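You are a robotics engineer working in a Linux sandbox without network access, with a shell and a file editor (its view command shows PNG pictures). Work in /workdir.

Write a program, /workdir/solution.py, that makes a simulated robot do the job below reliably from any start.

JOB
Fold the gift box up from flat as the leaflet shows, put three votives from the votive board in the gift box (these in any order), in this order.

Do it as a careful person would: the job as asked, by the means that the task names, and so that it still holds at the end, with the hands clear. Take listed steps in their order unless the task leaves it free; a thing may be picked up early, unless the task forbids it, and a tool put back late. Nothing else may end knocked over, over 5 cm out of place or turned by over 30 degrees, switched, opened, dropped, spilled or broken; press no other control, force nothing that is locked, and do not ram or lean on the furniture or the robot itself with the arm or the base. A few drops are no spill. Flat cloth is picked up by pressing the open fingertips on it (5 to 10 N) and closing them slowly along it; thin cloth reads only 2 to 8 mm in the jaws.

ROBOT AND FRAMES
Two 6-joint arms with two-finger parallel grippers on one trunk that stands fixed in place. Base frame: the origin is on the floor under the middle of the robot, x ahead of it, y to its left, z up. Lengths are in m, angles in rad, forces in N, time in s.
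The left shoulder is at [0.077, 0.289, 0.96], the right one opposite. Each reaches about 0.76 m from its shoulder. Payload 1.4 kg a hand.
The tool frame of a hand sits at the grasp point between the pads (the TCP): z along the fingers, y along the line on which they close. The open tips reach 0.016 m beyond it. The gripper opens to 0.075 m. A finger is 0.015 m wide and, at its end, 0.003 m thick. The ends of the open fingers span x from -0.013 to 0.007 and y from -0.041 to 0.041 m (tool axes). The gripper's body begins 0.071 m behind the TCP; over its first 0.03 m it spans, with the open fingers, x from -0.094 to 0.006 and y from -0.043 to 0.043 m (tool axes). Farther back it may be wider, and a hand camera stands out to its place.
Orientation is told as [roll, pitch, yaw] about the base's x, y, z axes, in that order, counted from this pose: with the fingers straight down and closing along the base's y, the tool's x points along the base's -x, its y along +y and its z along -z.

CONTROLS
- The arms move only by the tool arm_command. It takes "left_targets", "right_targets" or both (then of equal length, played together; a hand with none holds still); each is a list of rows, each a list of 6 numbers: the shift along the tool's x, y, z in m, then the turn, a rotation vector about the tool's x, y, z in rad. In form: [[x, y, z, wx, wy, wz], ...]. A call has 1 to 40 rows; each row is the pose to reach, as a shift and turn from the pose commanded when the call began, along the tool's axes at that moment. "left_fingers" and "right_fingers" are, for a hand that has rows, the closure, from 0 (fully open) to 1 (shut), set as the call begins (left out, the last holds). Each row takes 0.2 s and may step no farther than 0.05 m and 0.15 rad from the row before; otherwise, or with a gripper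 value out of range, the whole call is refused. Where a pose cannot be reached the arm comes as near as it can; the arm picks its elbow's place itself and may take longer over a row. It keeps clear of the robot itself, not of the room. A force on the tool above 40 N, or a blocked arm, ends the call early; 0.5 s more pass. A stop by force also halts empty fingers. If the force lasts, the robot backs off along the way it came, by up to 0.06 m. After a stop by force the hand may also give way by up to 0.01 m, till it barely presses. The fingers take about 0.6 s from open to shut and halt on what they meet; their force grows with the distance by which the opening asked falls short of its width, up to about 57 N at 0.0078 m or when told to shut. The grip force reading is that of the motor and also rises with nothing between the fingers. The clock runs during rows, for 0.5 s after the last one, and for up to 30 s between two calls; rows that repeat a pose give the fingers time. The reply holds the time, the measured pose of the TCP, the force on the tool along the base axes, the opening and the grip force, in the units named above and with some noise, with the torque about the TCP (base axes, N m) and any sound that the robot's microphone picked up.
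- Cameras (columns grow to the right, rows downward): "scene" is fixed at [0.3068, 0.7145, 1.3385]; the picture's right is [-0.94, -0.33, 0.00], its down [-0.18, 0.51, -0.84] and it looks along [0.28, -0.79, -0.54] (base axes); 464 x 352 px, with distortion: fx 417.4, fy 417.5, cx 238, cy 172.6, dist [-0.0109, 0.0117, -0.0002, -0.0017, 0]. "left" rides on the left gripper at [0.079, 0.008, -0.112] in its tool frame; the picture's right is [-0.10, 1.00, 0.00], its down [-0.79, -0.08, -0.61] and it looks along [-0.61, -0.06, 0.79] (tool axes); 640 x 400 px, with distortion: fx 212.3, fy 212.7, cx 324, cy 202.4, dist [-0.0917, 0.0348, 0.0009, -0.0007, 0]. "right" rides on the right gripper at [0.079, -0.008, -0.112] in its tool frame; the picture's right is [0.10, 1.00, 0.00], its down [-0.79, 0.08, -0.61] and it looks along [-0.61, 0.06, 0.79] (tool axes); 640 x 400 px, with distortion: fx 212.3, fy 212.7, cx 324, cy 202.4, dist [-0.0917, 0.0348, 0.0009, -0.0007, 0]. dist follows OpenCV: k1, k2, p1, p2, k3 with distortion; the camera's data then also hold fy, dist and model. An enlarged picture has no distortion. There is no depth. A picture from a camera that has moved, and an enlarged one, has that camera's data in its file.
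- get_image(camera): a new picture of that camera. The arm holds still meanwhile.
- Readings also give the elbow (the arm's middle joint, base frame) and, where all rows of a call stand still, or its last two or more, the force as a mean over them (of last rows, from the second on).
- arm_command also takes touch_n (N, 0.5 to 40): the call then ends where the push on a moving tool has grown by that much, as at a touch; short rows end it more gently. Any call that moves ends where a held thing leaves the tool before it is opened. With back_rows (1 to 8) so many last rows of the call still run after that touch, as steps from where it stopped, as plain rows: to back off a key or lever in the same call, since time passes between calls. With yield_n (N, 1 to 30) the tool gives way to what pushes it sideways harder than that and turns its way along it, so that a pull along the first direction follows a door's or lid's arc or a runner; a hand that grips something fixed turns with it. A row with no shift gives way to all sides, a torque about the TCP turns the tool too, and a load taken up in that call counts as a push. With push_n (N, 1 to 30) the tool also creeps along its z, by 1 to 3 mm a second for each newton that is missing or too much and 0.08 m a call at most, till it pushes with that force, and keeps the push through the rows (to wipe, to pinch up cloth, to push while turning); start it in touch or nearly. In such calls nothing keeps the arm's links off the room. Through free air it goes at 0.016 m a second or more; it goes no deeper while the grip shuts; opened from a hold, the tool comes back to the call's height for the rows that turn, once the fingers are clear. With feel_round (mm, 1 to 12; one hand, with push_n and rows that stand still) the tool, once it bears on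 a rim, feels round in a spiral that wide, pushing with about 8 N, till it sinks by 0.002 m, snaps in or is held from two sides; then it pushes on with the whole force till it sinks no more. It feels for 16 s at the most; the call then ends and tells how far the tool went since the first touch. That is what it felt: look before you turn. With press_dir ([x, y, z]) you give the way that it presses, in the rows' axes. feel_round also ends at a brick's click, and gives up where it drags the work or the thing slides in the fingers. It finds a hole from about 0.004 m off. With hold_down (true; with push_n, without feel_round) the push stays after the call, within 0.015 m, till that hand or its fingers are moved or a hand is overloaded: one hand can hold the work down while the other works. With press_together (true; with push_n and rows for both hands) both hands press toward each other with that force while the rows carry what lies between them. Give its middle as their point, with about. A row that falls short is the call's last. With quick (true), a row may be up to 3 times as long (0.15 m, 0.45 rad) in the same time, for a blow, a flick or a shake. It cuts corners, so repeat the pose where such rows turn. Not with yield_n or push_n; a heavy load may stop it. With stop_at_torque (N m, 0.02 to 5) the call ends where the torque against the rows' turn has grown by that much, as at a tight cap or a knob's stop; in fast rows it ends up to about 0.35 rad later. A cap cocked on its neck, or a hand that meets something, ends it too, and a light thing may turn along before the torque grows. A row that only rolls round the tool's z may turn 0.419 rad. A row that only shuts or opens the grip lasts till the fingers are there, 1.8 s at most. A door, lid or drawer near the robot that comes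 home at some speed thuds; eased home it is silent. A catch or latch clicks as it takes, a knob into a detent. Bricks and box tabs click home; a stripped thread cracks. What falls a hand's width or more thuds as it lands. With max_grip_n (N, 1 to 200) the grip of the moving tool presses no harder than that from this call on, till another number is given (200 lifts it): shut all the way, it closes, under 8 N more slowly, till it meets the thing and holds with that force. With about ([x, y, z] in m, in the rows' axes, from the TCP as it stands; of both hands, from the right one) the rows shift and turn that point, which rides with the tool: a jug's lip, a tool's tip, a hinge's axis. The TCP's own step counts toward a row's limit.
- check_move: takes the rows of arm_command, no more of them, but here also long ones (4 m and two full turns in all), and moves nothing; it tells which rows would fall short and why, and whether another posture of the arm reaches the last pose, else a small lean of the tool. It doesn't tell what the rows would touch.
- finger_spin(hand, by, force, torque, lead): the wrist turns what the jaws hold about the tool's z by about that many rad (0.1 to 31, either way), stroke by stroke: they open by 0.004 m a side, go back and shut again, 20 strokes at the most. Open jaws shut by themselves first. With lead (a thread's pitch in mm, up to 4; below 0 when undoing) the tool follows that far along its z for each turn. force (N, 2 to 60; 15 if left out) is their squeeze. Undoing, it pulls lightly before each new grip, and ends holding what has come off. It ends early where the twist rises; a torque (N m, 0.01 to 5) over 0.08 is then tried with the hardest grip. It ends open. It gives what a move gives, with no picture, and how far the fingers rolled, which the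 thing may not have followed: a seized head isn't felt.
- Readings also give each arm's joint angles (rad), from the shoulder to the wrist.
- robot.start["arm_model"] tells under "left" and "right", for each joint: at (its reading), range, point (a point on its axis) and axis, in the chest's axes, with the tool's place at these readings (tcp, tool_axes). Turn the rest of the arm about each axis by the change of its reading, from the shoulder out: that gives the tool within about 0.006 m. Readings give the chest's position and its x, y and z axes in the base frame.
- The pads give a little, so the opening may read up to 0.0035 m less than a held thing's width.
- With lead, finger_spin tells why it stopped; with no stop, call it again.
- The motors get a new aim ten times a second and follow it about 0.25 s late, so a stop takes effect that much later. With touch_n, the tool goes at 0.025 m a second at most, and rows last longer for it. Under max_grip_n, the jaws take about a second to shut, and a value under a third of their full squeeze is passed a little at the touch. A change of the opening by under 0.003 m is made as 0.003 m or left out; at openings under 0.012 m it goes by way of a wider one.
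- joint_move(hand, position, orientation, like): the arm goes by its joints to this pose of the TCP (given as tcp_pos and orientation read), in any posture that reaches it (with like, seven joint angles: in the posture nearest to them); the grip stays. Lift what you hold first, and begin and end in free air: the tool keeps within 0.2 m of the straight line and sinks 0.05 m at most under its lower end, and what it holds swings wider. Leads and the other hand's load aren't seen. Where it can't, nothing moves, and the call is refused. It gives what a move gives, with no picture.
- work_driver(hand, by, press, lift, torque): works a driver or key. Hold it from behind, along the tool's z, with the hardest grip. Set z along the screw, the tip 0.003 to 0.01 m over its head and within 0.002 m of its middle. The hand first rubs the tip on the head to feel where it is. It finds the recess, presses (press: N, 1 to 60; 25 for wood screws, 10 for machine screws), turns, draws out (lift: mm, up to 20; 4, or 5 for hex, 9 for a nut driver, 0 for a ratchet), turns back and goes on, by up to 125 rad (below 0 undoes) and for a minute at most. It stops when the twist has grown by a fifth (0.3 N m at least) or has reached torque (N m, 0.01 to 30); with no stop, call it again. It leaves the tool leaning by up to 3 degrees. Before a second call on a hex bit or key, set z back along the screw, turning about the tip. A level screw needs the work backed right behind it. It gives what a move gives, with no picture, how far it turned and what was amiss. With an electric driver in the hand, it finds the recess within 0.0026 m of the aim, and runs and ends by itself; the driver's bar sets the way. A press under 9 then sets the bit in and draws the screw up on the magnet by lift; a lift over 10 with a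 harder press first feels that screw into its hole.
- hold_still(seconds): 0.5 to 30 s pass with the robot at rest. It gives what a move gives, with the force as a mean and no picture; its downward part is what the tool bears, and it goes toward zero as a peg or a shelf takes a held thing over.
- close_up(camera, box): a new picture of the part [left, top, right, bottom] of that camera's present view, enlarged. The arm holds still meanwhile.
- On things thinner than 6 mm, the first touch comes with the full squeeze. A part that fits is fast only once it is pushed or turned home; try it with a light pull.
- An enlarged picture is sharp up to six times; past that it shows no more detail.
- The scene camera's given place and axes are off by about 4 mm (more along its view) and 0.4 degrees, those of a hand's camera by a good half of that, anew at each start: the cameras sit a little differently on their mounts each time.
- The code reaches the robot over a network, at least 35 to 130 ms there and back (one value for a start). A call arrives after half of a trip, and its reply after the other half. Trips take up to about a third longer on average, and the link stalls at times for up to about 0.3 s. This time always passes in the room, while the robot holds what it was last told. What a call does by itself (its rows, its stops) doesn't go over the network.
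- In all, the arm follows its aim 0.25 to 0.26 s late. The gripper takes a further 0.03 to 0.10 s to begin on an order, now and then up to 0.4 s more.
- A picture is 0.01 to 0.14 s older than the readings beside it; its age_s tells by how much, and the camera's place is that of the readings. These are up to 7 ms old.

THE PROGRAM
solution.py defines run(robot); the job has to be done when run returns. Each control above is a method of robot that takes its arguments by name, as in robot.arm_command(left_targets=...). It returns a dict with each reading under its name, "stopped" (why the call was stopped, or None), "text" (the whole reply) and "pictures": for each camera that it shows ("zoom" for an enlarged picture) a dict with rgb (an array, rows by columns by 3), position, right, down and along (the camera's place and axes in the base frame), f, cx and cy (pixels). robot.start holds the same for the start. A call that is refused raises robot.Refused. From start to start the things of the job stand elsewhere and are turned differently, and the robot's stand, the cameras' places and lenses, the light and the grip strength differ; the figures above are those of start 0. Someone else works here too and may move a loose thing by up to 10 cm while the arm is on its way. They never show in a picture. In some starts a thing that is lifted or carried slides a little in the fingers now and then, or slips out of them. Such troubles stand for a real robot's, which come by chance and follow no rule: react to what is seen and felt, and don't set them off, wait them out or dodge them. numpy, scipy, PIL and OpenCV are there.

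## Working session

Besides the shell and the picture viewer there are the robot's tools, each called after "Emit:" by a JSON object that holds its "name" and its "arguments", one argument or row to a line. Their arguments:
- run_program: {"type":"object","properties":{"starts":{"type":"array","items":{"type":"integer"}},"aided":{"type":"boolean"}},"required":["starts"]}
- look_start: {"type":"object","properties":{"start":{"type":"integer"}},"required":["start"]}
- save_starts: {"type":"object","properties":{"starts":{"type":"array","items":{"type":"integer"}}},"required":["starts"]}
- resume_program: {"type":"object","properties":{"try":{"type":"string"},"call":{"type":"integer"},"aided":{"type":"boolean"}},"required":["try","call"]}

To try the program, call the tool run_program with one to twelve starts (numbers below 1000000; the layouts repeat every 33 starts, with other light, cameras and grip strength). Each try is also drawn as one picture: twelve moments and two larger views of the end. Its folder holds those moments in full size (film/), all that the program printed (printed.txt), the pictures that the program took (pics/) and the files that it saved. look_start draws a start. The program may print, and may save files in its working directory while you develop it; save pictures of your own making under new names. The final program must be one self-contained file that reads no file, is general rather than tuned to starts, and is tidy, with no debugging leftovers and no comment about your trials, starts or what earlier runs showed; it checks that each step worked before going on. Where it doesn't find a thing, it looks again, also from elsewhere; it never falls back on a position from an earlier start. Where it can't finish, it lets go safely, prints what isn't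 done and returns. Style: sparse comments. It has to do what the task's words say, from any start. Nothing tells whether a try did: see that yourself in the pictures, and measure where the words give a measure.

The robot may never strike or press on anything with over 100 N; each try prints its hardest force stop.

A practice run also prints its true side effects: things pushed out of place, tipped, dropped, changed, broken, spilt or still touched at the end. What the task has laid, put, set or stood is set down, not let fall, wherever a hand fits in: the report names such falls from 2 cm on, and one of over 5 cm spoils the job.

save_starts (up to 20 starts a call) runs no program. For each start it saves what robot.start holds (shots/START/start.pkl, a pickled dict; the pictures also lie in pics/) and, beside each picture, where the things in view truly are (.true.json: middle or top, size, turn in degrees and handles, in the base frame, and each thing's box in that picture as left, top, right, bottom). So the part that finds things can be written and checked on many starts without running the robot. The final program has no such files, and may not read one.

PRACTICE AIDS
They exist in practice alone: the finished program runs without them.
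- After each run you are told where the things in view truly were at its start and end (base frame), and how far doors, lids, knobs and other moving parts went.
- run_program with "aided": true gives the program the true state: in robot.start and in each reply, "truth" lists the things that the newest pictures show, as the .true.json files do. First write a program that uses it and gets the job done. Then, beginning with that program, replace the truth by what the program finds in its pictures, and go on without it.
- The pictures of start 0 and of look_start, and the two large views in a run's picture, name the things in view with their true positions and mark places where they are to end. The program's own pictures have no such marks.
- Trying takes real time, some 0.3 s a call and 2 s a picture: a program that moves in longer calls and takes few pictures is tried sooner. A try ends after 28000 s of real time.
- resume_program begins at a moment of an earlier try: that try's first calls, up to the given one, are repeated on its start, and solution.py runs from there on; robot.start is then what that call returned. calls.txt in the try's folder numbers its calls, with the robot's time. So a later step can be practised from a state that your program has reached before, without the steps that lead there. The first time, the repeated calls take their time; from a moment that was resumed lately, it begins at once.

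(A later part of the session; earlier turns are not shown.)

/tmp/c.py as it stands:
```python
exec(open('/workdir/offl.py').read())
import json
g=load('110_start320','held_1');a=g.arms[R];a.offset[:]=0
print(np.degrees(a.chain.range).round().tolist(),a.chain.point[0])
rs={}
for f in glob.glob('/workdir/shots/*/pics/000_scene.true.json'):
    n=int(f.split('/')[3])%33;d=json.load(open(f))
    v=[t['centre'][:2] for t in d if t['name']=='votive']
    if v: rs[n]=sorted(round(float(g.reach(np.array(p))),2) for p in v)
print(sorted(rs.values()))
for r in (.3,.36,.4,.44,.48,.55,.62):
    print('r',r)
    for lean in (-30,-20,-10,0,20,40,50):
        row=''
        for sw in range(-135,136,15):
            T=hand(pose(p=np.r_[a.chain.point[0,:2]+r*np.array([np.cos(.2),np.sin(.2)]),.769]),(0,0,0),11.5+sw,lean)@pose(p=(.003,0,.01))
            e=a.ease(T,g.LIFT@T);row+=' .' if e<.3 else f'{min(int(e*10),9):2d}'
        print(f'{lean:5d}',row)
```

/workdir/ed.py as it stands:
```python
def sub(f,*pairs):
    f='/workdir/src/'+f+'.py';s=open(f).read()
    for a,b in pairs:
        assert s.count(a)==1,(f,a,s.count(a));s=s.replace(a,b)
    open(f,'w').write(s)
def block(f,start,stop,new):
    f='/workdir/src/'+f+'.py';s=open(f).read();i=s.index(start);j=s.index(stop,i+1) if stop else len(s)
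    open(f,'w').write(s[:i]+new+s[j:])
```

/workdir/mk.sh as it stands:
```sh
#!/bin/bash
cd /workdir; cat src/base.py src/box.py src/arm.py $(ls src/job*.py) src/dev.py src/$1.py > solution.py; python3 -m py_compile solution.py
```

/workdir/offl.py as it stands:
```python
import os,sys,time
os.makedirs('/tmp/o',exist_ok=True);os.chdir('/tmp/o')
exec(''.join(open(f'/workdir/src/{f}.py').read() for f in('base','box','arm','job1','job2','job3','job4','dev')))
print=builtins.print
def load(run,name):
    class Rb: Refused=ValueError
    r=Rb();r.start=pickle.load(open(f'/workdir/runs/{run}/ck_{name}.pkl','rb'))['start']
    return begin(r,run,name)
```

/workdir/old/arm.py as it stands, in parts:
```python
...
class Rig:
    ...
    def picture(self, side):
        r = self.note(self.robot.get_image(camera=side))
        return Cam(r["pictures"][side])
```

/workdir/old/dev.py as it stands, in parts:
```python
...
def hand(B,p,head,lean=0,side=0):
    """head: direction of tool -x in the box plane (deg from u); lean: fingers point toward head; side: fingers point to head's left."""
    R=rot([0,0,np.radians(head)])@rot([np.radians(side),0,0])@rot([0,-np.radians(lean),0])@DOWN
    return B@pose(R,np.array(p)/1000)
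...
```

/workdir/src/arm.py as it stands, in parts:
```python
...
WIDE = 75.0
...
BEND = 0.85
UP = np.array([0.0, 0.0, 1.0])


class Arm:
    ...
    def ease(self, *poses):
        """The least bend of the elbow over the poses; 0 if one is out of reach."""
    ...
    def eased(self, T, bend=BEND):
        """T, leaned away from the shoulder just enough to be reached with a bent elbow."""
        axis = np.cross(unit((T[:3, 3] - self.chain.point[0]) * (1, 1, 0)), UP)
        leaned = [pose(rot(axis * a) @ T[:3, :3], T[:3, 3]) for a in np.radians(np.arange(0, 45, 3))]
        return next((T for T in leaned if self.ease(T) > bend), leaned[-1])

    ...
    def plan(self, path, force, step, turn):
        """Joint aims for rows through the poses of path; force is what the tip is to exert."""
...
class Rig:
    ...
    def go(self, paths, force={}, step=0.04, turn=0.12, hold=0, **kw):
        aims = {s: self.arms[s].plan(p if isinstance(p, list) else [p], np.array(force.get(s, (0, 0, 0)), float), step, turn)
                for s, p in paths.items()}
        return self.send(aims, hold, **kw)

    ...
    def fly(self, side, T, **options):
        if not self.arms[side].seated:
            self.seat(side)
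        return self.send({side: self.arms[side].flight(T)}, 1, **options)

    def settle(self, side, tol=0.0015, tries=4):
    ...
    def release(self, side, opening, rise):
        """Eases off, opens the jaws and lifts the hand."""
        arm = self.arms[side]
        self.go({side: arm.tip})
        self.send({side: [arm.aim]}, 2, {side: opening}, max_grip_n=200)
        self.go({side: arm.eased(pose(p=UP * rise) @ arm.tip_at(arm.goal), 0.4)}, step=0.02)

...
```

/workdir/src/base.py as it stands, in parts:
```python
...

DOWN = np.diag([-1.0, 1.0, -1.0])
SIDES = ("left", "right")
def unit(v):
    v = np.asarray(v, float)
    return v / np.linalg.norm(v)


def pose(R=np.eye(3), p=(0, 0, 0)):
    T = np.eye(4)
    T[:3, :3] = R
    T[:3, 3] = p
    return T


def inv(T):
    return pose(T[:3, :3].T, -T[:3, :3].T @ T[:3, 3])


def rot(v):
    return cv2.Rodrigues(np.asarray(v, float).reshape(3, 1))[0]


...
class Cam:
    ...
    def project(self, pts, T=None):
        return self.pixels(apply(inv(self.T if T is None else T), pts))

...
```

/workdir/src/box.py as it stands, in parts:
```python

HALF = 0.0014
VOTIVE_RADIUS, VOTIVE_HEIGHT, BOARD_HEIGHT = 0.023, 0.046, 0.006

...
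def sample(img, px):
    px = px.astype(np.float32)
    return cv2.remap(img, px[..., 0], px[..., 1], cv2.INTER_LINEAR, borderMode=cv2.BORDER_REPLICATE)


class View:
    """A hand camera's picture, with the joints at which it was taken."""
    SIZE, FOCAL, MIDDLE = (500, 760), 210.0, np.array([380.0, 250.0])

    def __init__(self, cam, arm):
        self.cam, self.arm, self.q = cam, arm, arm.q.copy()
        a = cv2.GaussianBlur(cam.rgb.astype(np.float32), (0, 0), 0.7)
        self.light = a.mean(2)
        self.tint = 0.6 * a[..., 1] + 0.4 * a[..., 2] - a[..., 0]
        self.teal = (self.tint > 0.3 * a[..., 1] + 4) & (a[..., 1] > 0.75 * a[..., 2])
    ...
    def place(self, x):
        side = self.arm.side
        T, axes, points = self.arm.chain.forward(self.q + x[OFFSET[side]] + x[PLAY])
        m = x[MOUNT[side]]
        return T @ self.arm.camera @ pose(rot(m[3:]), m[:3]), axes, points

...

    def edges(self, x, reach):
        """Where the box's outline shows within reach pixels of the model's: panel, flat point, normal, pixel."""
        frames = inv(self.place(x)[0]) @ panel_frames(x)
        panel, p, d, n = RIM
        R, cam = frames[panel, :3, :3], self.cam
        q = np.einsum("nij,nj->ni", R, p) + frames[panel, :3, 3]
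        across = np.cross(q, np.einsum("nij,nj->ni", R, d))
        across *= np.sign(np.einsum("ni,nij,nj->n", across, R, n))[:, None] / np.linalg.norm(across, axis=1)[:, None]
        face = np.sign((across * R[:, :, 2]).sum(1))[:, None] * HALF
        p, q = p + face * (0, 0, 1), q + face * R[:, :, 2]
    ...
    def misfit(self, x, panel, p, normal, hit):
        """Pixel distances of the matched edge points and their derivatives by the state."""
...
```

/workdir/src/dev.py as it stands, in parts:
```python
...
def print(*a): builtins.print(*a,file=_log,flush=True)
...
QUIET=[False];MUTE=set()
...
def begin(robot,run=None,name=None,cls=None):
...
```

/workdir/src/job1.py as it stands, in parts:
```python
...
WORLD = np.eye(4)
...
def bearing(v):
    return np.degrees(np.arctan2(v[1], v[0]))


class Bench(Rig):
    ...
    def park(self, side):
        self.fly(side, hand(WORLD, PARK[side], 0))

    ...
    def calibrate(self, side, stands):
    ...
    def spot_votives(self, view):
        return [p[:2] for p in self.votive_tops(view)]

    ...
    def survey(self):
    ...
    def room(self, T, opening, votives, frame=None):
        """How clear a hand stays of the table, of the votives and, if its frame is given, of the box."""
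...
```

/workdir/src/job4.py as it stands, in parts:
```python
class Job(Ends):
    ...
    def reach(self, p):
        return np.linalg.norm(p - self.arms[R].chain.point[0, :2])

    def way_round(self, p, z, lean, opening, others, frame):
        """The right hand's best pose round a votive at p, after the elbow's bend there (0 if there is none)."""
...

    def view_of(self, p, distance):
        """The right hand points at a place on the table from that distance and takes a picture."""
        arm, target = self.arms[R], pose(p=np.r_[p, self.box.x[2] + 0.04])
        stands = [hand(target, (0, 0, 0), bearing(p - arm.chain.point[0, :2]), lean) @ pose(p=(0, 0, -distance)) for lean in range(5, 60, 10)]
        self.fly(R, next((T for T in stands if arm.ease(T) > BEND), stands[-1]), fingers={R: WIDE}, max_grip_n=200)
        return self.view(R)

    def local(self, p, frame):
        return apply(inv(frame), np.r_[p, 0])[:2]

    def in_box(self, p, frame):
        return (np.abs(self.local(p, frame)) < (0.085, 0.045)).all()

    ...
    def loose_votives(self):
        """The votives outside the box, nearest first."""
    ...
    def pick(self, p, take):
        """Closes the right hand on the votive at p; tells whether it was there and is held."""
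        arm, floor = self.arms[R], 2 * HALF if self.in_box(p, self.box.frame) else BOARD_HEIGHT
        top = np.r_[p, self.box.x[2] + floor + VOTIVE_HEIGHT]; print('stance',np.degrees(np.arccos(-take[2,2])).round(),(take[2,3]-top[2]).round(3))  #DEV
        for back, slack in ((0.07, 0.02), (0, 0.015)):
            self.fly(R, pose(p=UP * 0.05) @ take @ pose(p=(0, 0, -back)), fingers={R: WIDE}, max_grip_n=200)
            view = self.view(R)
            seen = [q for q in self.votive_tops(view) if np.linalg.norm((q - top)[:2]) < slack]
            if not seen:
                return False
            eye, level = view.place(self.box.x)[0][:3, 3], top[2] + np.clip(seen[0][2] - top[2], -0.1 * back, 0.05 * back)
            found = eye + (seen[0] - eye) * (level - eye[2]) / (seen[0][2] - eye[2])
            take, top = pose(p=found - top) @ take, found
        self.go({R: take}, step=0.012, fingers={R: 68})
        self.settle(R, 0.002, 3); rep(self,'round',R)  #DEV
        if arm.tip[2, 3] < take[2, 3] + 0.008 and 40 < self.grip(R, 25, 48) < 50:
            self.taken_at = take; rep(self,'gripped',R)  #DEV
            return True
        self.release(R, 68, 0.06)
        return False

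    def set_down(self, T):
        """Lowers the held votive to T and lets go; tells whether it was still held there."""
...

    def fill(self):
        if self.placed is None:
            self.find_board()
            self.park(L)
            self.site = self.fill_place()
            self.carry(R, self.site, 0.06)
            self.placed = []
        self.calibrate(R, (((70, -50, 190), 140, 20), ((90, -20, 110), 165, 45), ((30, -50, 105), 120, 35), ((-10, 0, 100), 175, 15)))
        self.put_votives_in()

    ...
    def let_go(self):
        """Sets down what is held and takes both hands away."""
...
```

```bash
cd /workdir; sed -i "s/for t in d if t\['name'\]=='votive'/for t in (d if isinstance(d,list) else d['things']) if t['name']=='votive'/" /tmp/c.py; python3 /tmp/c.py
```

```text
[[-148.0, 173.0], [-88.0, 118.0], [2.0, 175.0], [-88.0, 88.0], [2.0, 178.0], [-118.0, 118.0]] [ 0.0599 -0.3     0.919 ]
[[0.29, 0.32, 0.36], [0.29, 0.38, 0.46], [0.3, 0.38, 0.46], [0.32, 0.41, 0.5], [0.33, 0.4, 0.48], [0.34, 0.41, 0.49], [0.35, 0.42, 0.5], [0.36, 0.44, 0.53], [0.36, 0.45, 0.54], [0.37, 0.43, 0.5], [0.37, 0.45, 0.54], [0.39, 0.47, 0.56], [0.39, 0.47, 0.56], [0.39, 0.47, 0.56], [0.39, 0.48, 0.56], [0.4, 0.47, 0.56], [0.4, 0.48, 0.57], [0.41, 0.45, 0.51], [0.41, 0.49, 0.58], [0.42, 0.47, 0.52], [0.42, 0.48, 0.55], [0.43, 0.45, 0.48], [0.43, 0.51, 0.59], [0.43, 0.51, 0.6], [0.44, 0.52, 0.6], [0.44, 0.53, 0.62], [0.45, 0.46, 0.49], [0.45, 0.53, 0.61], [0.47, 0.56, 0.65], [0.5, 0.58, 0.67], [0.51, 0.52, 0.54], [0.52, 0.53, 0.55], [0.55, 0.57, 0.61]]
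r 0.3
  -30  9 9 9 9 9 9 9 9 9 9 9 9 9 9 9 9 9 9 9
  -20  . 9 9 9 9 9 9 9 9 9 9 9 9 9 9 9 9 9 .
  -10  . 9 9 9 9 9 9 9 9 9 9 9 9 9 9 9 9 9 .
    0  . 9 9 9 9 9 9 9 9 9 9 9 9 9 9 9 9 9 .
   20  . . 9 9 9 9 9 9 9 9 9 9 9 9 9 9 9 . .
   40  . . . 9 9 9 9 9 9 9 9 9 9 9 9 9 . . .
   50  . . . . 9 9 9 9 9 9 9 9 9 9 9 . . . .
r 0.36
  -30  . 9 9 9 9 9 . . . . . . . 9 9 9 9 9 .
  -20  . 9 9 9 9 9 9 9 9 9 9 9 9 9 9 9 9 9 .
  -10  . 9 9 9 9 9 9 9 9 9 9 9 9 9 9 9 9 9 .
    0  . 9 9 9 9 9 9 9 9 9 9 9 9 9 9 9 9 9 .
   20  . . 9 9 9 9 9 9 9 9 9 9 9 9 9 9 9 . .
   40  . . . 9 9 9 9 9 9 9 9 9 9 9 9 9 . . .
   50  . . . 9 9 9 9 9 9 9 9 9 9 9 9 9 . . .
r 0.4
  -30  . 9 9 9 9 . . . . . . . . 9 9 9 9 9 .
  -20  . 9 9 9 9 9 9 . . . . . 9 9 9 9 9 9 .
  -10  . 9 9 9 9 9 9 9 9 9 9 9 9 9 9 9 9 9 .
    0  . 9 9 9 9 9 9 9 9 9 9 9 9 9 9 9 9 9 .
   20  . . 9 9 9 9 9 9 9 9 9 9 9 9 9 9 9 . .
   40  . . . 9 9 9 9 9 9 9 9 9 9 9 9 9 . . .
   50  . . . 9 9 9 9 9 9 9 9 9 9 9 9 9 . . .
r 0.44
  -30  . 9 9 9 8 . . . . . . . . . 8 9 9 9 .
  -20  . 9 9 9 9 . . . . . . . . . 9 9 9 9 .
  -10  . 9 9 9 9 9 7 6 . . . 6 7 9 9 9 9 9 .
    0  . 9 9 9 9 9 9 9 9 9 9 9 9 9 9 9 9 9 .
   20  . . 9 9 9 9 9 9 9 9 9 9 9 9 9 9 9 . .
   40  . . . 9 9 9 9 9 9 9 9 9 9 9 9 9 . . .
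   50  . . . 9 9 9 9 9 9 9 9 9 9 9 9 9 . . .
r 0.48
  -30  . 9 9 8 . . . . . . . . . . . 8 9 9 .
  -20  . 9 9 9 . . . . . . . . . . . 9 9 9 .
  -10  . 9 9 9 7 . . . . . . . . . 7 9 9 9 .
    0  . 9 9 9 8 7 6 4 4 4 4 4 6 7 8 9 9 9 .
   20  . . 8 9 9 9 9 9 9 9 9 9 9 9 9 9 8 . .
   40  . . . 8 9 9 9 9 9 9 9 9 9 9 9 8 . . .
   50  . . . 7 9 9 9 9 9 9 9 9 9 9 9 7 . . .
r 0.55
  -30  . 9 . . . . . . . . . . . . . . . 9 .
  -20  . 8 . . . . . . . . . . . . . . . 8 .
  -10  . 6 . . . . . . . . . . . . . . . 6 .
    0  . . . . . . . . . . . . . . . . . . .
   20  . . . . . . 3 6 6 7 6 6 3 . . . . . .
   40  . . . . . 9 9 9 9 9 9 9 9 9 . . . . .
   50  . . . . . 9 9 9 9 9 9 9 9 9 . . . . .
r 0.62
  -30  . . . . . . . . . . . . . . . . . . .
  -20  . . . . . . . . . . . . . . . . . . .
  -10  . . . . . . . . . . . . . . . . . . .
    0  . . . . . . . . . . . . . . . . . . .
   20  . . . . . . . . . . . . . . . . . . .
   40  . . . . . . . 7 9 9 9 7 . . . . . . .
   50  . . . . . . 8 9 9 9 9 9 8 . . . . . .
```

```bash
cd /workdir; python3 - <<'EOF'
import sys;sys.path.insert(0,'/workdir')
from ed import *
sub('box',('''    def edges(self, x, reach):
''','''    def patches(self, x, level):
        """For each patch of purple: where its middle meets that level, and planes that touch it all round."""
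        C, found = self.place(x)[0], []
        for contour in cv2.findContours((self.purple > 0.18).astype(np.uint8), cv2.RETR_EXTERNAL, cv2.CHAIN_APPROX_NONE)[0]:
            rays = self.cam.rays(contour[:, 0]) @ C[:3, :3].T
            middle = unit((rays / np.linalg.norm(rays, axis=1)[:, None]).mean(0))
            if cv2.contourArea(contour) > 200 and middle[2] < -0.3:
                ways = np.array([rot(middle * a) @ unit(np.cross(middle, C[:3, 0])) for a in np.radians(np.arange(0, 360, 10))])
                normals = ways - (rays @ ways.T / (rays @ middle)[:, None]).max(0)[:, None] * middle
                normals /= np.linalg.norm(normals, axis=1)[:, None]
                found.append((C[:3, 3] + middle * (level - C[2, 3]) / middle[2], np.c_[normals, normals @ C[:3, 3]]))
        return found

    def shows_wick(self, x, middle, axis):
        across = np.array([np.cross(axis, UP), UP])
        points = middle + axis * VOTIVE_HEIGHT / 2 + np.dstack(np.mgrid[-0.007:0.007:0.0004, -0.007:0.007:0.0004]) @ across
        violet = sample(self.violet, self.cam.project(points, self.place(x)[0])); print('  wick',np.percentile(violet,[0,1,5,50]).round())  #DEV
        return violet.min() < 0.62 * np.median(violet)

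    def edges(self, x, reach):
'''),('''class View:
''','''def fit_votive(planes, axis, level):
    """The middle of a votive with that axis that best touches the planes, and its misfit."""
    c = np.abs(planes[:, :3] @ axis)
    A, b = planes[:, :3], planes[:, 3] - VOTIVE_RADIUS * np.sqrt(1 - c * c) - VOTIVE_HEIGHT / 2 * c
    middle = np.linalg.lstsq(np.vstack([A, UP]), np.r_[b, level], rcond=None)[0]
    return middle, np.std(A @ middle - b)


class View:
'''),('''HALF = 0.0014
''','''HALF = 0.0014
'''))
sub('arm',('''UP = np.array([0.0, 0.0, 1.0])
''',''))
sub('base',('''DOWN = np.diag''','''UP = np.array([0.0, 0.0, 1.0])
DOWN = np.diag'''))
sub('job4',('''    def view_of(self, p, distance):
        """The right hand points at a place on the table from that distance and takes a picture."""
        arm, target = self.arms[R], pose(p=np.r_[p, self.box.x[2] + 0.04])
        stands = [hand(target, (0, 0, 0), bearing(p - arm.chain.point[0, :2]), lean) @ pose(p=(0, 0, -distance)) for lean in range(5, 60, 10)]
''','''    def view_of(self, p, distance, swing=0):
        """The right hand points at a place on the table from that distance and takes a picture."""
        arm, target = self.arms[R], pose(p=np.r_[p, self.box.x[2] + 0.04])
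        head = bearing(p - arm.chain.point[0, :2]) + swing
        stands = [hand(target, (0, 0, 0), head, lean) @ pose(p=(0, 0, -distance)) for lean in range(5, 60, 10)]
'''),('''            take, top = pose(p=found - top) @ take, found
        self.go({R: take}, step=0.012, fingers={R: 68})
''','''            take, top = pose(p=found - top) @ take, found
        return self.grasp(take)

    def grasp(self, take):
        arm = self.arms[R]
        self.go({R: take}, step=0.012, fingers={R: 68})
'''),('''    def fill(self):
''','''    def lying(self, p):
        """The middle of the votive at p and the way its wick points, if it lies on its side."""
        x = self.box.x
        views = [self.view_of(p[:2], 0.11, swing) for swing in (-35, 35)]; dev_keep(self,views,p)  #DEV
        outlines = [min(view.patches(x, p[2]), key=lambda patch: np.linalg.norm(patch[0] - p), default=None) for view in views]
        if None in outlines:
            return None
        axes = [UP] + [rot(UP * a)[0] for a in np.radians(np.arange(0, 180, 3))]
        fits = [[fit_votive(planes, axis, p[2]) for _, planes in outlines] for axis in axes]
        misfits = [np.hypot(*[misfit for _, misfit in fit]) for fit in fits]
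        best = np.argmin(misfits); print('  lying?',best,round(misfits[0]*1e3,2),round(misfits[best]*1e3,2),[(m*1e3).round() for m,_ in fits[best]],dev_truth(self,p))  #DEV
        if misfits[best] > min(0.6 * misfits[0], 0.0015):
            return None
        ends = [(view, middle, end) for view, (middle, _) in zip(views, fits[best]) for end in (axes[best], -axes[best])]
        view, middle, end = max(ends, key=lambda e: unit(e[0].place(x)[0][:3, 3] - e[1]) @ e[2])
        return np.mean([middle for middle, _ in fits[best]], 0), end if view.shows_wick(x, middle, end) else -end

    def turn_up(self, middle, top, others):
        """Stands a lying votive on the board, or else lays it there with its wick toward the arm."""
        arm, shoulder = self.arms[R], self.arms[R].chain.point[0]

        def hands(p, heads):
            poses = [hand(pose(p=p), (0, 0, 0), head, lean) @ pose(p=(0.003, 0, 0.009)) for head in heads for lean in (-25, -12, 5, 25, 40, 50)]
            return [(p, T, min(arm.ease(T, self.LIFT @ T), 1)) for T in poses if self.room(T, 68, others, self.box.frame) > 0.006]

        spots = [np.r_[p, self.box.x[2] + BOARD_HEIGHT + VOTIVE_RADIUS] for p in sorted(self.board, key=self.reach)
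                 if all(np.linalg.norm(p - q) > 0.06 for q in others)]
        puts = [put for p in spots[:2] for put in hands(p, bearing(p - shoulder) + np.arange(-105, 106, 15))]
        plans = []
        for _, take, bend in hands(middle, bearing(top) + np.arange(0, 360, 90)):
            for p, put, other_bend in puts:
                axis = (put @ inv(take))[:3, :3] @ top
                if min(bend, other_bend) > 0.6 and not 0.05 < abs(axis[2]) < 0.87 and axis[2] > -0.5:
                    merit = 5 * axis[2] if axis[2] > 0.5 else axis @ unit(shoulder - p) - 0.7 * abs(take[:3, 1] @ top)
                    rise = VOTIVE_RADIUS * (abs(axis[2]) + np.linalg.norm(axis[:2]) - 1)
                    plans.append((merit + bend + other_bend - 2 * self.reach(p[:2]), take, pose(p=UP * rise) @ put))
        if not plans:
            return False
        _, take, put = max(plans, key=lambda plan: plan[0]); print('  turn_up',round(_,2),dev_hand(self,take),dev_hand(self,put),((put@inv(take))[:3,:3]@top).round(2))  #DEV
        self.fly(R, arm.eased(self.OVER @ take, 0.6), fingers={R: WIDE}, max_grip_n=200)
        self.go({R: pose(p=UP * 0.04) @ take}, step=0.02)
        self.settle(R, 0.002, 3)
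        if self.grasp(take):
            self.go({R: arm.eased(self.OVER @ take, 0.6)}, step=0.016)
            self.fly(R, arm.eased(self.OVER @ put, 0.6))
            self.set_down(put)
        return True

    def tend_fallen(self):
        """Looks for a votive on its side and turns it; tells whether there was one."""
        level, middle = self.box.x[2] + VOTIVE_RADIUS + BOARD_HEIGHT / 2, self.board.mean(0)
        view = self.view_of(middle, 0.22)
        upright = self.spot_votives(view)
        for p, _ in view.patches(self.box.x, level):
            found = not self.in_box(p[:2], self.box.frame) and self.lying(p)
            if found and self.turn_up(*found, [q for q in upright if np.linalg.norm(q - found[0][:2]) > 0.04]):
                return True
        return False

    def fill(self):
'''))
EOF
cat >> src/dev.py <<'EOF'
def dev_truth(g,p):
    v=[t for t in getattr(g,'truth',[]) if t['name']=='votive']
    if not v: return ''
    t=min(v,key=lambda t:np.linalg.norm(np.array(t['centre'])[:2]-p[:2]))
    return f"| T {(np.array(t['centre'])*1e3).round()} tilt {t['tilt']} yaw {t['yaw']}"
def dev_hand(g,T):
    h=-T[:3,0]*(1,1,0);sw=(bearing(h)-bearing(T[:3,3]-g.arms[R].chain.point[0])+180)%360-180
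    return f"[r {g.reach(T[:2,3]):.2f} swing {sw:.0f} lean {np.degrees(np.arcsin(T[:3,2]@unit(h))):.0f}]"
def dev_keep(g,views,p):
    pickle.dump(dict(views=[(v.cam,v.q) for v in views],p=p,x=g.box.x,truth=getattr(g,'truth',[])),open(f'ly_{g.robot.n:04d}.pkl','wb')) if 0 else None
    pickle.dump(dict(views=[(v.cam.__dict__,v.q) for v in views],p=p,x=g.box.x.copy(),truth=dev_truth(g,p)),open(f'ly_{g.robot.n:04d}.pkl','wb'))
def dev_topple(g,rng):
    a=g.arms[R]
    loose=g.loose_votives();p=loose[rng.integers(len(loose))];others=[q for q in loose if q is not p]
    for lean in (42,50):
        bend,take=g.way_round(p,BOARD_HEIGHT+.018,lean,68,others,g.box.frame)
        if take is not None: break
    if take is None or not g.pick(p,take): return print('no topple')
    g.go({R:a.eased(g.OVER@g.taken_at)},step=.016)
    for _ in range(300):
        spot=g.board[rng.integers(3)]+rng.uniform(-.09,.09,2)
        if min([np.linalg.norm(spot-q) for q in others]+[1])<.07 or spot[0]<g.near_x+.06: continue
        l=g.local(spot,g.box.frame)
        if abs(l[0])<.25 and abs(l[1])<.14 and not g.closed or abs(l[0])<.14 and abs(l[1])<.1: continue
        T=hand(WORLD,np.r_[spot*1e3,g.box.x[2]*1e3+rng.uniform(45,70)],rng.uniform(-180,180),rng.choice([lean-65,min(lean+60,95)]))
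        if a.ease(T,g.LIFT@T)>.6 and g.room(T,75,others,g.box.frame)>.01: break
    else:
        print('no spot');return g.set_down(g.taken_at)
    g.fly(R,a.eased(g.OVER@T,.5));g.go({R:T},step=.02);g.taken_at=None;g.release(R,75,.08)
    print('TOPPLED at',spot.round(3),'top',((T@inv(take))[:3,:3]@UP).round(2))
EOF
cat > src/e1.py <<'EOF'
def run(robot):
    g=begin(robot);QUIET[0]=True
    rng=np.random.default_rng(int(abs(robot.start['left_tcp_pos'][0])*1e5))
    g.survey();g.park(L)
    g.calibrate(R, (((70, -50, 190), 140, 20), ((90, -20, 110), 165, 45), ((30, -50, 105), 120, 35), ((-10, 0, 100), 175, 15)))
    for k in range(4):
        try:
            dev_topple(g,rng)
            for i in range(4):
                if not g.tend_fallen(): break
            print('RESULT',[((np.array(t['centre'])*1e3).round().tolist(),t['tilt']) for t in g.truth if t['name']=='votive'])
        except Trouble as e:
            import traceback;print(traceback.format_exc()[-600:]);g.let_go()
EOF
./mk.sh e1
```

```text
(no output)
```

Emit:
{"name": "run_program", "arguments": {
  "starts": [329,330],
  "aided": true
}}

```text
start 329: the program ran to its end; ended at 744 s after 414 calls; force stops 0; side effects: none; picture: runs/113_start329/film.png
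truly, at the start (base frame, m): gift box middle [0.439, 0.152, 0.741], turned -109.0 degrees; votive middle [0.543, -0.26, 0.769], turned -147.0 degrees; gift box inside top [0.443, 0.151, 0.743], turned -109.0 degrees; votive middle [0.496, -0.187, 0.769], turned -147.0 degrees; votive middle [0.449, -0.114, 0.769], turned -147.0 degrees; gift box right front ear middle [0.322, 0.06, 0.741], turned to -0.0 degrees (shut 90.0, open 0.0); gift box front wall middle [0.36, 0.178, 0.741], turned to -0.0 degrees (shut 90.0, open 0.0); gift box right outer wall middle [0.398, 0.029, 0.741], turned to 0.0 degrees (shut 90.0, open 0.0); gift box right wall top middle [0.388, 0.0, 0.741], turned to -0.0 degrees (shut 90.0, open 0.0); gift box right inner wall middle [0.379, -0.027, 0.741], turned to -0.0 degrees (shut 90.0, open 0.0); gift box right back ear middle [0.477, 0.008, 0.741], turned to 0.0 degrees (shut 90.0, open 0.0); gift box left front ear middle [0.401, 0.296, 0.741], turned to -0.0 degrees (shut 90.0, open 0.0); gift box back wall middle [0.518, 0.125, 0.741], turned to -0.0 degrees (shut 90.0, open 0.0); gift box left outer wall middle [0.48, 0.275, 0.741], turned to 0.0 degrees (shut 90.0, open 0.0); gift box left wall top middle [0.49, 0.303, 0.741], turned to -0.0 degrees (shut 90.0, open 0.0); gift box left back ear middle [0.556, 0.244, 0.741], turned to 0.0 degrees (shut 90.0, open 0.0)
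truly, at the end (base frame, m): gift box middle [0.439, 0.152, 0.741], turned -109.0 degrees; votive middle [0.446, -0.112, 0.769], turned 109.0 degrees; votive middle [0.493, -0.196, 0.769], turned 175.0 degrees; votive middle [0.542, -0.261, 0.769], turned -174.0 degrees; votive board middle [0.496, -0.187, 0.743], turned -147.0 degrees; gift box right inner wall middle [0.379, -0.027, 0.741], turned to -0.0 degrees (shut 90.0, open 0.0); gift box right wall top middle [0.388, 0.0, 0.741], turned to -0.0 degrees (shut 90.0, open 0.0); gift box right back ear middle [0.477, 0.008, 0.741], turned to 0.0 degrees (shut 90.0, open 0.0); gift box right outer wall middle [0.398, 0.029, 0.741], turned to 0.0 degrees (shut 90.0, open 0.0); gift box right front ear middle [0.322, 0.06, 0.741], turned to -0.0 degrees (shut 90.0, open 0.0); mailing box middle [0.428, 0.579, 0.762], turned 85.0 degrees; gift box back wall middle [0.518, 0.125, 0.741], turned to -0.0 degrees (shut 90.0, open 0.0); gift box left inner wall middle [0.499, 0.331, 0.741], turned to -0.0 degrees (shut 90.0, open 0.0); gift box left wall top middle [0.49, 0.303, 0.741], turned to -0.0 degrees (shut 90.0, open 0.0); gift box left outer wall middle [0.48, 0.275, 0.741], turned to 0.0 degrees (shut 90.0, open 0.0); gift box front wall middle [0.36, 0.178, 0.741], turned to -0.0 degrees (shut 90.0, open 0.0)
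truly, parts that move: gift box right front ear turns from 90 (shut) to 0 (open) degrees: -0 at the start, -0 to -0 on the way, -0 at the end; gift box front wall turns from 90 (shut) to 0 (open) degrees: -0 at the start, -0 to -0 on the way, -0 at the end; gift box right outer wall turns from 90 (shut) to 0 (open) degrees: 0 at the start, 0 to 0 on the way, 0 at the end; gift box right wall top turns from 90 (shut) to 0 (open) degrees: -0 at the start, -0 to -0 on the way, -0 at the end; gift box right inner wall turns from 90 (shut) to 0 (open) degrees: -0 at the start, -0 to -0 on the way, -0 at the end; gift box right back ear turns from 90 (shut) to 0 (open) degrees: 0 at the start, 0 to 0 on the way, 0 at the end; gift box left front ear turns from 90 (shut) to 0 (open) degrees: -0 at the start, -0 to -0 on the way, -0 at the end; gift box back wall turns from 90 (shut) to 0 (open) degrees: -0 at the start, -0 to -0 on the way, -0 at the end

start 330: the program ran to its end; ended at 366 s after 208 calls; force stops 0; side effects: none; picture: runs/113_start330/film.png
truly, at the start (base frame, m): gift box middle [0.524, 0.099, 0.741], turned -117.0 degrees; votive middle [0.525, -0.219, 0.769], turned -80.0 degrees; gift box inside top [0.528, 0.097, 0.743], turned -117.0 degrees; votive middle [0.611, -0.204, 0.769], turned -80.0 degrees; votive middle [0.696, -0.188, 0.769], turned -80.0 degrees; gift box right front ear middle [0.395, 0.024, 0.741], turned to 0.0 degrees (shut 90.0, open 0.0); gift box front wall middle [0.45, 0.137, 0.741], turned to -0.0 degrees (shut 90.0, open 0.0); gift box right wall top middle [0.452, -0.044, 0.741], turned to -0.0 degrees (shut 90.0, open 0.0); gift box right outer wall middle [0.466, -0.017, 0.741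], turned to 0.0 degrees (shut 90.0, open 0.0); gift box right inner wall middle [0.439, -0.07, 0.741], turned to -0.0 degrees (shut 90.0, open 0.0); gift box right back ear middle [0.541, -0.049, 0.741], turned to 0.0 degrees (shut 90.0, open 0.0); gift box left front ear middle [0.507, 0.247, 0.741], turned to -0.0 degrees (shut 90.0, open 0.0); gift box back wall middle [0.598, 0.062, 0.741], turned to -0.0 degrees (shut 90.0, open 0.0); gift box left outer wall middle [0.582, 0.215, 0.741], turned to 0.0 degrees (shut 90.0, open 0.0)
truly, at the end (base frame, m): gift box middle [0.524, 0.099, 0.741], turned -117.0 degrees; votive middle [0.534, -0.215, 0.769], turned -107.0 degrees; gift box inside top [0.528, 0.097, 0.743], turned -117.0 degrees; votive middle [0.611, -0.204, 0.769], turned -80.0 degrees; votive middle [0.696, -0.188, 0.769], turned -80.0 degrees; votive board middle [0.611, -0.204, 0.743], turned -80.0 degrees; gift box right inner wall middle [0.439, -0.07, 0.741], turned to -0.0 degrees (shut 90.0, open 0.0); gift box right back ear middle [0.541, -0.049, 0.741], turned to 0.0 degrees (shut 90.0, open 0.0); gift box right wall top middle [0.452, -0.044, 0.741], turned to -0.0 degrees (shut 90.0, open 0.0); gift box right outer wall middle [0.466, -0.017, 0.741], turned to 0.0 degrees (shut 90.0, open 0.0); gift box right front ear middle [0.395, 0.024, 0.741], turned to 0.0 degrees (shut 90.0, open 0.0); gift box back wall middle [0.598, 0.062, 0.741], turned to -0.0 degrees (shut 90.0, open 0.0); gift box left front ear middle [0.507, 0.247, 0.741], turned to -0.0 degrees (shut 90.0, open 0.0); gift box front wall middle [0.45, 0.137, 0.741], turned to -0.0 degrees (shut 90.0, open 0.0); gift box left inner wall middle [0.609, 0.268, 0.741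], turned to -0.0 degrees (shut 90.0, open 0.0); gift box left wall top middle [0.596, 0.242, 0.741], turned to -0.0 degrees (shut 90.0, open 0.0)
truly, parts that move: gift box right front ear turns from 90 (shut) to 0 (open) degrees: 0 at the start, 0 to 0 on the way, 0 at the end; gift box front wall turns from 90 (shut) to 0 (open) degrees: -0 at the start, -0 to -0 on the way, -0 at the end; gift box right wall top turns from 90 (shut) to 0 (open) degrees: -0 at the start, -0 to -0 on the way, -0 at the end; gift box right outer wall turns from 90 (shut) to 0 (open) degrees: 0 at the start, 0 to 0 on the way, 0 at the end; gift box right inner wall turns from 90 (shut) to 0 (open) degrees: -0 at the start, -0 to -0 on the way, -0 at the end; gift box right back ear turns from 90 (shut) to 0 (open) degrees: 0 at the start, 0 to 0 on the way, 0 at the end; gift box left front ear turns from 90 (shut) to 0 (open) degrees: -0 at the start, -0 to -0 on the way, -0 at the end; gift box back wall turns from 90 (shut) to 0 (open) degrees: -0 at the start, -0 to -0 on the way, -0 at the end
```

```bash
cd /workdir; for s in 329 330; do echo == $s; grep -v "votives\|BEND\|moved:\|round:\|stance" runs/113_start$s/log.txt | cut -c1-190; done
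```

```text
== 329
   gripped: +[228.5 78.2 18.1] -[261.2 108.9 17.8] al 0.4 w 44.9 N 23 F [0 0 3]  box 0.439 0.152 -109
TOPPLED at [ 0.626 -0.297] top [-0.5  -0.75  0.42]
  lying? 42 4.57 0.76 [array([ 612., -323.,  761.]), array([ 613., -317.,  761.])] | T [ 609. -323.  763.] tilt 90 yaw 146.0
  wick [18. 19. 20. 24.]
  turn_up 1.36 [r 0.56 swing -122 lean -25] [r 0.43 swing 76 lean -25] [ 0.17 -0.99 -0.  ]
   gripped: +[402.7 334.3 8.1] -[390.5 290.7 8.3] al -0.2 w 45.2 N 22 F [1 3 0]  box 0.439 0.152 -109
   put: +[277.4 79.8 16.9] -[256.9 119.7 17.1] al -0.2 w 44.9 N 22 F [1 0 0]  box 0.439 0.152 -109
  lying? 0 0.89 0.89 [array([ 543., -260.,  766.]), array([ 544., -256.,  767.])] | T [ 543. -260.  769.] tilt 0 yaw -147.0
  lying? 0 1.97 1.97 [array([ 497., -185.,  767.]), array([ 495., -181.,  769.])] | T [ 496. -187.  769.] tilt 0 yaw -147.0
  lying? 28 4.1 0.69 [array([ 447., -122.,  767.]), array([ 447., -119.,  768.])] | T [ 449. -125.  769.] tilt 90 yaw -172.0
  wick [19. 19. 20. 21.]
  turn_up 5.97 [r 0.42 swing 75 lean -25] [r 0.43 swing -89 lean 50] [ 0.11 -0.24  0.97]
   gripped: +[278.4 77.5 16.0] -[258.0 117.8 16.2] al -0.3 w 45.2 N 22 F [ 1 -2  2]  box 0.439 0.152 -109
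   put: +[250.9 114.2 23.9] -[281.2 80.6 24.0] al -0.1 w 45.2 N 23 F [ 1 -1  2]  box 0.439 0.152 -109
  lying? 0 0.96 0.96 [array([ 543., -260.,  766.]), array([ 544., -256.,  767.])] | T [ 543. -260.  769.] tilt 0 yaw -147.0
  lying? 0 1.99 1.99 [array([ 496., -184.,  767.]), array([ 495., -181.,  769.])] | T [ 496. -187.  769.] tilt 0 yaw -147.0
  lying? 0 0.65 0.65 [array([ 444., -109.,  769.]), array([ 444., -107.,  769.])] | T [ 446. -112.  769.] tilt 0 yaw 109.0
RESULT [([446.0, -112.0, 769.0], 0), ([496.0, -187.0, 769.0], 0), ([543.0, -260.0, 769.0], 0)]
   gripped: +[282.7 149.6 18.4] -[321.2 173.9 18.0] al 0.5 w 45.5 N 22 F [ 3 -2  1]  box 0.439 0.152 -109
TOPPLED at [ 0.537 -0.168] top [-0.66  0.62  0.42]
  lying? 15 4.44 0.86 [array([ 517., -161.,  765.]), array([ 517., -158.,  765.])] | T [ 517. -164.  769.] tilt 90 yaw 46.0
  wick [14. 14. 15. 22.]
  turn_up 1.35 [r 0.48 swing 31 lean 25] [r 0.45 swing -90 lean 5] [-0.97 -0.22  0.  ]
   gripped: +[267.3 150.3 10.0] -[286.3 191.7 9.8] al 0.3 w 45.5 N 23 F [0 1 3]  box 0.439 0.152 -109
   put: +[309.7 183.2 13.0] -[332.5 143.9 13.8] al -1.1 w 45.5 N 23 F [ 1 -1  2]  box 0.439 0.152 -109
  lying? 0 0.93 0.93 [array([ 544., -260.,  766.]), array([ 544., -256.,  767.])] | T [ 543. -260.  769.] tilt 0 yaw -147.0
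  lying? 57 3.72 0.82 [array([ 496., -201.,  768.]), array([ 497., -198.,  768.])] | T [ 497. -204.  769.] tilt 90 yaw -79.0
  wick [24. 25. 26. 29.]
  turn_up 1.35 [r 0.45 swing -91 lean 5] [r 0.45 swing 91 lean -12] [-0.97 -0.22 -0.  ]
   gripped: +[309.8 181.9 14.2] -[332.0 142.2 14.7] al -0.6 w 45.5 N 24 F [ 1 -2  3]  box 0.439 0.152 -109
   put: +[337.8 149.1 17.2] -[314.5 188.2 16.7] al 0.6 w 45.5 N 24 F [0 0 2]  box 0.439 0.152 -109
  lying? 0 1.06 1.06 [array([ 544., -260.,  766.]), array([ 544., -256.,  767.])] | T [ 543. -260.  769.] tilt 0 yaw -147.0
  lying? 57 3.79 0.7 [array([ 496., -198.,  768.]), array([ 497., -195.,  768.])] | T [ 497. -201.  769.] tilt 90 yaw 102.0
  wick [12. 12. 13. 24.]
  turn_up 5.92 [r 0.45 swing -1 lean 50] [r 0.45 swing 106 lean -25] [ 0.12 -0.23  0.97]
   gripped: +[299.7 156.2 13.9] -[339.0 177.9 13.9] al -0.1 w 44.9 N 23 F [ 0 -3  2]  box 0.439 0.152 -109
   put: +[342.3 155.9 26.2] -[310.1 187.2 25.8] al 0.5 w 44.9 N 23 F [ 0 -1  3]  box 0.439 0.152 -109
  lying? 0 0.97 0.97 [array([ 544., -260.,  766.]), array([ 544., -256.,  767.])] | T [ 543. -260.  769.] tilt 0 yaw -147.0
  lying? 0 1.03 1.03 [array([ 492., -193.,  768.]), array([ 492., -190.,  769.])] | T [ 493. -196.  769.] tilt 0 yaw 175.0
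  lying? 0 0.62 0.62 [array([ 444., -109.,  769.]), array([ 444., -107.,  769.])] | T [ 446. -112.  769.] tilt 0 yaw 109.0
RESULT [([446.0, -112.0, 769.0], 0), ([493.0, -196.0, 769.0], 0), ([543.0, -260.0, 769.0], 0)]
   gripped: +[341.3 212.4 17.4] -[369.0 248.1 17.5] al -0.1 w 45.2 N 23 F [0 0 2]  box 0.439 0.152 -109
TOPPLED at [ 0.413 -0.203] top [-0.31 -0.85  0.42]
  lying? 0 0.97 0.97 [array([ 493., -195.,  768.]), array([ 492., -190.,  769.])] | T [ 493. -196.  769.] tilt 0 yaw 175.0
  lying? 0 0.7 0.7 [array([ 444., -109.,  769.]), array([ 444., -107.,  769.])] | T [ 446. -112.  769.] tilt 0 yaw 109.0
  lying? 37 3.58 0.88 [array([ 394., -228.,  762.]), array([ 395., -225.,  761.])] | T [ 396. -229.  763.] tilt 90 yaw -20.0
  wick [13. 13. 14. 22.]
  turn_up 5.84 [r 0.35 swing -121 lean -25] [r 0.49 swing -74 lean 50] [ 0.08 -0.25  0.97]
   gripped: +[372.0 102.3 11.9] -[371.4 57.8 11.3] al 0.8 w 44.6 N 22 F [ 0 -1  0]  box 0.439 0.152 -109
   put: +[371.1 258.0 22.3] -[397.0 221.7 22.8] al -0.7 w 44.6 N 22 F [-1  1  2]  box 0.439 0.152 -109
  lying? 0 0.89 0.89 [array([ 547., -276.,  766.]), array([ 547., -273.,  768.])] | T [ 546. -277.  769.] tilt 0 yaw 95.0
  lying? 0 1.12 1.12 [array([ 492., -193.,  768.]), array([ 492., -190.,  769.])] | T [ 493. -196.  769.] tilt 0 yaw 175.0
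  lying? 0 0.6 0.6 [array([ 444., -109.,  769.]), array([ 444., -107.,  769.])] | T [ 446. -112.  769.] tilt 0 yaw 109.0
RESULT [([446.0, -112.0, 769.0], 0), ([493.0, -196.0, 769.0], 0), ([546.0, -277.0, 769.0], 0)]
   gripped: +[354.8 233.8 17.9] -[397.2 249.4 18.0] al -0.2 w 45.2 N 23 F [ 2 -3  1]  box 0.439 0.152 -109
TOPPLED at [ 0.554 -0.268] top [-0.21  0.88  0.42]
  lying? 26 5.25 0.88 [array([ 546., -257.,  765.]), array([ 547., -252.,  767.])] | T [ 545. -258.  769.] tilt 90 yaw -167.0
  wick [15. 15. 16. 20.]
  turn_up 5.07 [r 0.49 swing -81 lean -12] [r 0.49 swing -74 lean 50] [ 0.14 -0.45  0.88]
   gripped: +[343.2 244.2 12.6] -[367.0 206.2 12.8] al -0.3 w 44.9 N 23 F [ 1 -3  2]  box 0.439 0.152 -109
   put: +[371.7 258.8 25.9] -[397.5 222.1 26.3] al -0.5 w 44.9 N 24 F [ 0 -1  3]  box 0.439 0.152 -109
  lying? 0 0.97 0.97 [array([ 543., -260.,  766.]), array([ 543., -256.,  767.])] | T [ 542. -261.  769.] tilt 180 yaw -174.0
  lying? 0 0.99 0.99 [array([ 492., -193.,  769.]), array([ 492., -190.,  769.])] | T [ 493. -196.  769.] tilt 0 yaw 175.0
  lying? 0 0.74 0.74 [array([ 444., -109.,  769.]), array([ 443., -107.,  769.])] | T [ 446. -112.  769.] tilt 0 yaw 109.0
RESULT [([446.0, -112.0, 769.0], 0), ([493.0, -196.0, 769.0], 0), ([542.0, -261.0, 769.0], 180)]
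== 330
no topple
  lying? 0 0.57 0.57 [array([ 703., -197.,  767.]), array([ 703., -186.,  765.])] | T [ 696. -188.  769.] tilt 0 yaw -80.0
  lying? 0 0.82 0.82 [array([ 612., -210.,  770.]), array([ 613., -208.,  768.])] | T [ 611. -204.  769.] tilt 0 yaw -80.0
  lying? 0 2.59 2.59 [array([ 525., -224.,  768.]), array([ 529., -222.,  766.])] | T [ 525. -219.  769.] tilt 0 yaw -80.0
RESULT [([525.0, -219.0, 769.0], 0), ([611.0, -204.0, 769.0], 0), ([696.0, -188.0, 769.0], 0)]
   gripped: +[264.6 128.9 17.4] -[301.3 155.7 17.1] al 0.3 w 45.5 N 22 F [ 2 -2  1]  box 0.524 0.099 -117
TOPPLED at [ 0.483 -0.182] top [-0.37  0.83  0.42]
  lying? 0 0.6 0.6 [array([ 702., -197.,  768.]), array([ 703., -185.,  764.])] | T [ 696. -188.  769.] tilt 0 yaw -80.0
  lying? 58 9.4 6.31 [array([ 582., -181.,  816.]), array([ 597., -248.,  816.])] | T [ 611. -204.  769.] tilt 0 yaw -80.0
  lying? 21 4.16 0.91 [array([ 479., -157.,  764.]), array([ 479., -153.,  763.])] | T [ 481. -152.  763.] tilt 90 yaw 28.0
  wick [18. 18. 19. 22.]
  turn_up 5.86 [r 0.44 swing 102 lean -25] [r 0.49 swing -59 lean 50] [ 0.16 -0.2   0.97]
   gripped: +[268.8 63.7 10.1] -[231.2 87.8 10.0] al 0.2 w 44.7 N 22 F [ 2 -1  0]  box 0.524 0.099 -117
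   put: +[266.2 170.3 22.5] -[306.9 151.8 23.0] al -0.6 w 44.7 N 23 F [ 1 -2  1]  box 0.524 0.099 -117
  lying? 0 0.62 0.62 [array([ 703., -197.,  768.]), array([ 702., -185.,  764.])] | T [ 696. -188.  769.] tilt 0 yaw -80.0
  lying? 58 9.49 6.36 [array([ 582., -181.,  817.]), array([ 596., -248.,  815.])] | T [ 611. -204.  769.] tilt 0 yaw -80.0
  lying? 57 7.39 6.69 [array([ 534., -205.,  821.]), array([ 536., -217.,  766.])] | T [ 534. -215.  769.] tilt 0 yaw -107.0
RESULT [([534.0, -215.0, 769.0], 0), ([611.0, -204.0, 769.0], 0), ([696.0, -188.0, 769.0], 0)]
no topple
  lying? 0 0.7 0.7 [array([ 702., -197.,  767.]), array([ 703., -185.,  764.])] | T [ 696. -188.  769.] tilt 0 yaw -80.0
  lying? 58 9.43 6.26 [array([ 582., -180.,  817.]), array([ 596., -249.,  815.])] | T [ 611. -204.  769.] tilt 0 yaw -80.0
  lying? 57 7.33 6.66 [array([ 534., -206.,  821.]), array([ 536., -217.,  765.])] | T [ 534. -215.  769.] tilt 0 yaw -107.0
RESULT [([534.0, -215.0, 769.0], 0), ([611.0, -204.0, 769.0], 0), ([696.0, -188.0, 769.0], 0)]
no topple
  lying? 0 0.69 0.69 [array([ 702., -197.,  768.]), array([ 702., -186.,  764.])] | T [ 696. -188.  769.] tilt 0 yaw -80.0
  lying? 60 8.91 5.88 [array([ 581., -180.,  817.]), array([ 608., -227.,  784.])] | T [ 611. -204.  769.] tilt 0 yaw -80.0
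  lying? 57 7.24 6.56 [array([ 534., -205.,  821.]), array([ 536., -217.,  766.])] | T [ 534. -215.  769.] tilt 0 yaw -107.0
RESULT [([534.0, -215.0, 769.0], 0), ([611.0, -204.0, 769.0], 0), ([696.0, -188.0, 769.0], 0)]
```

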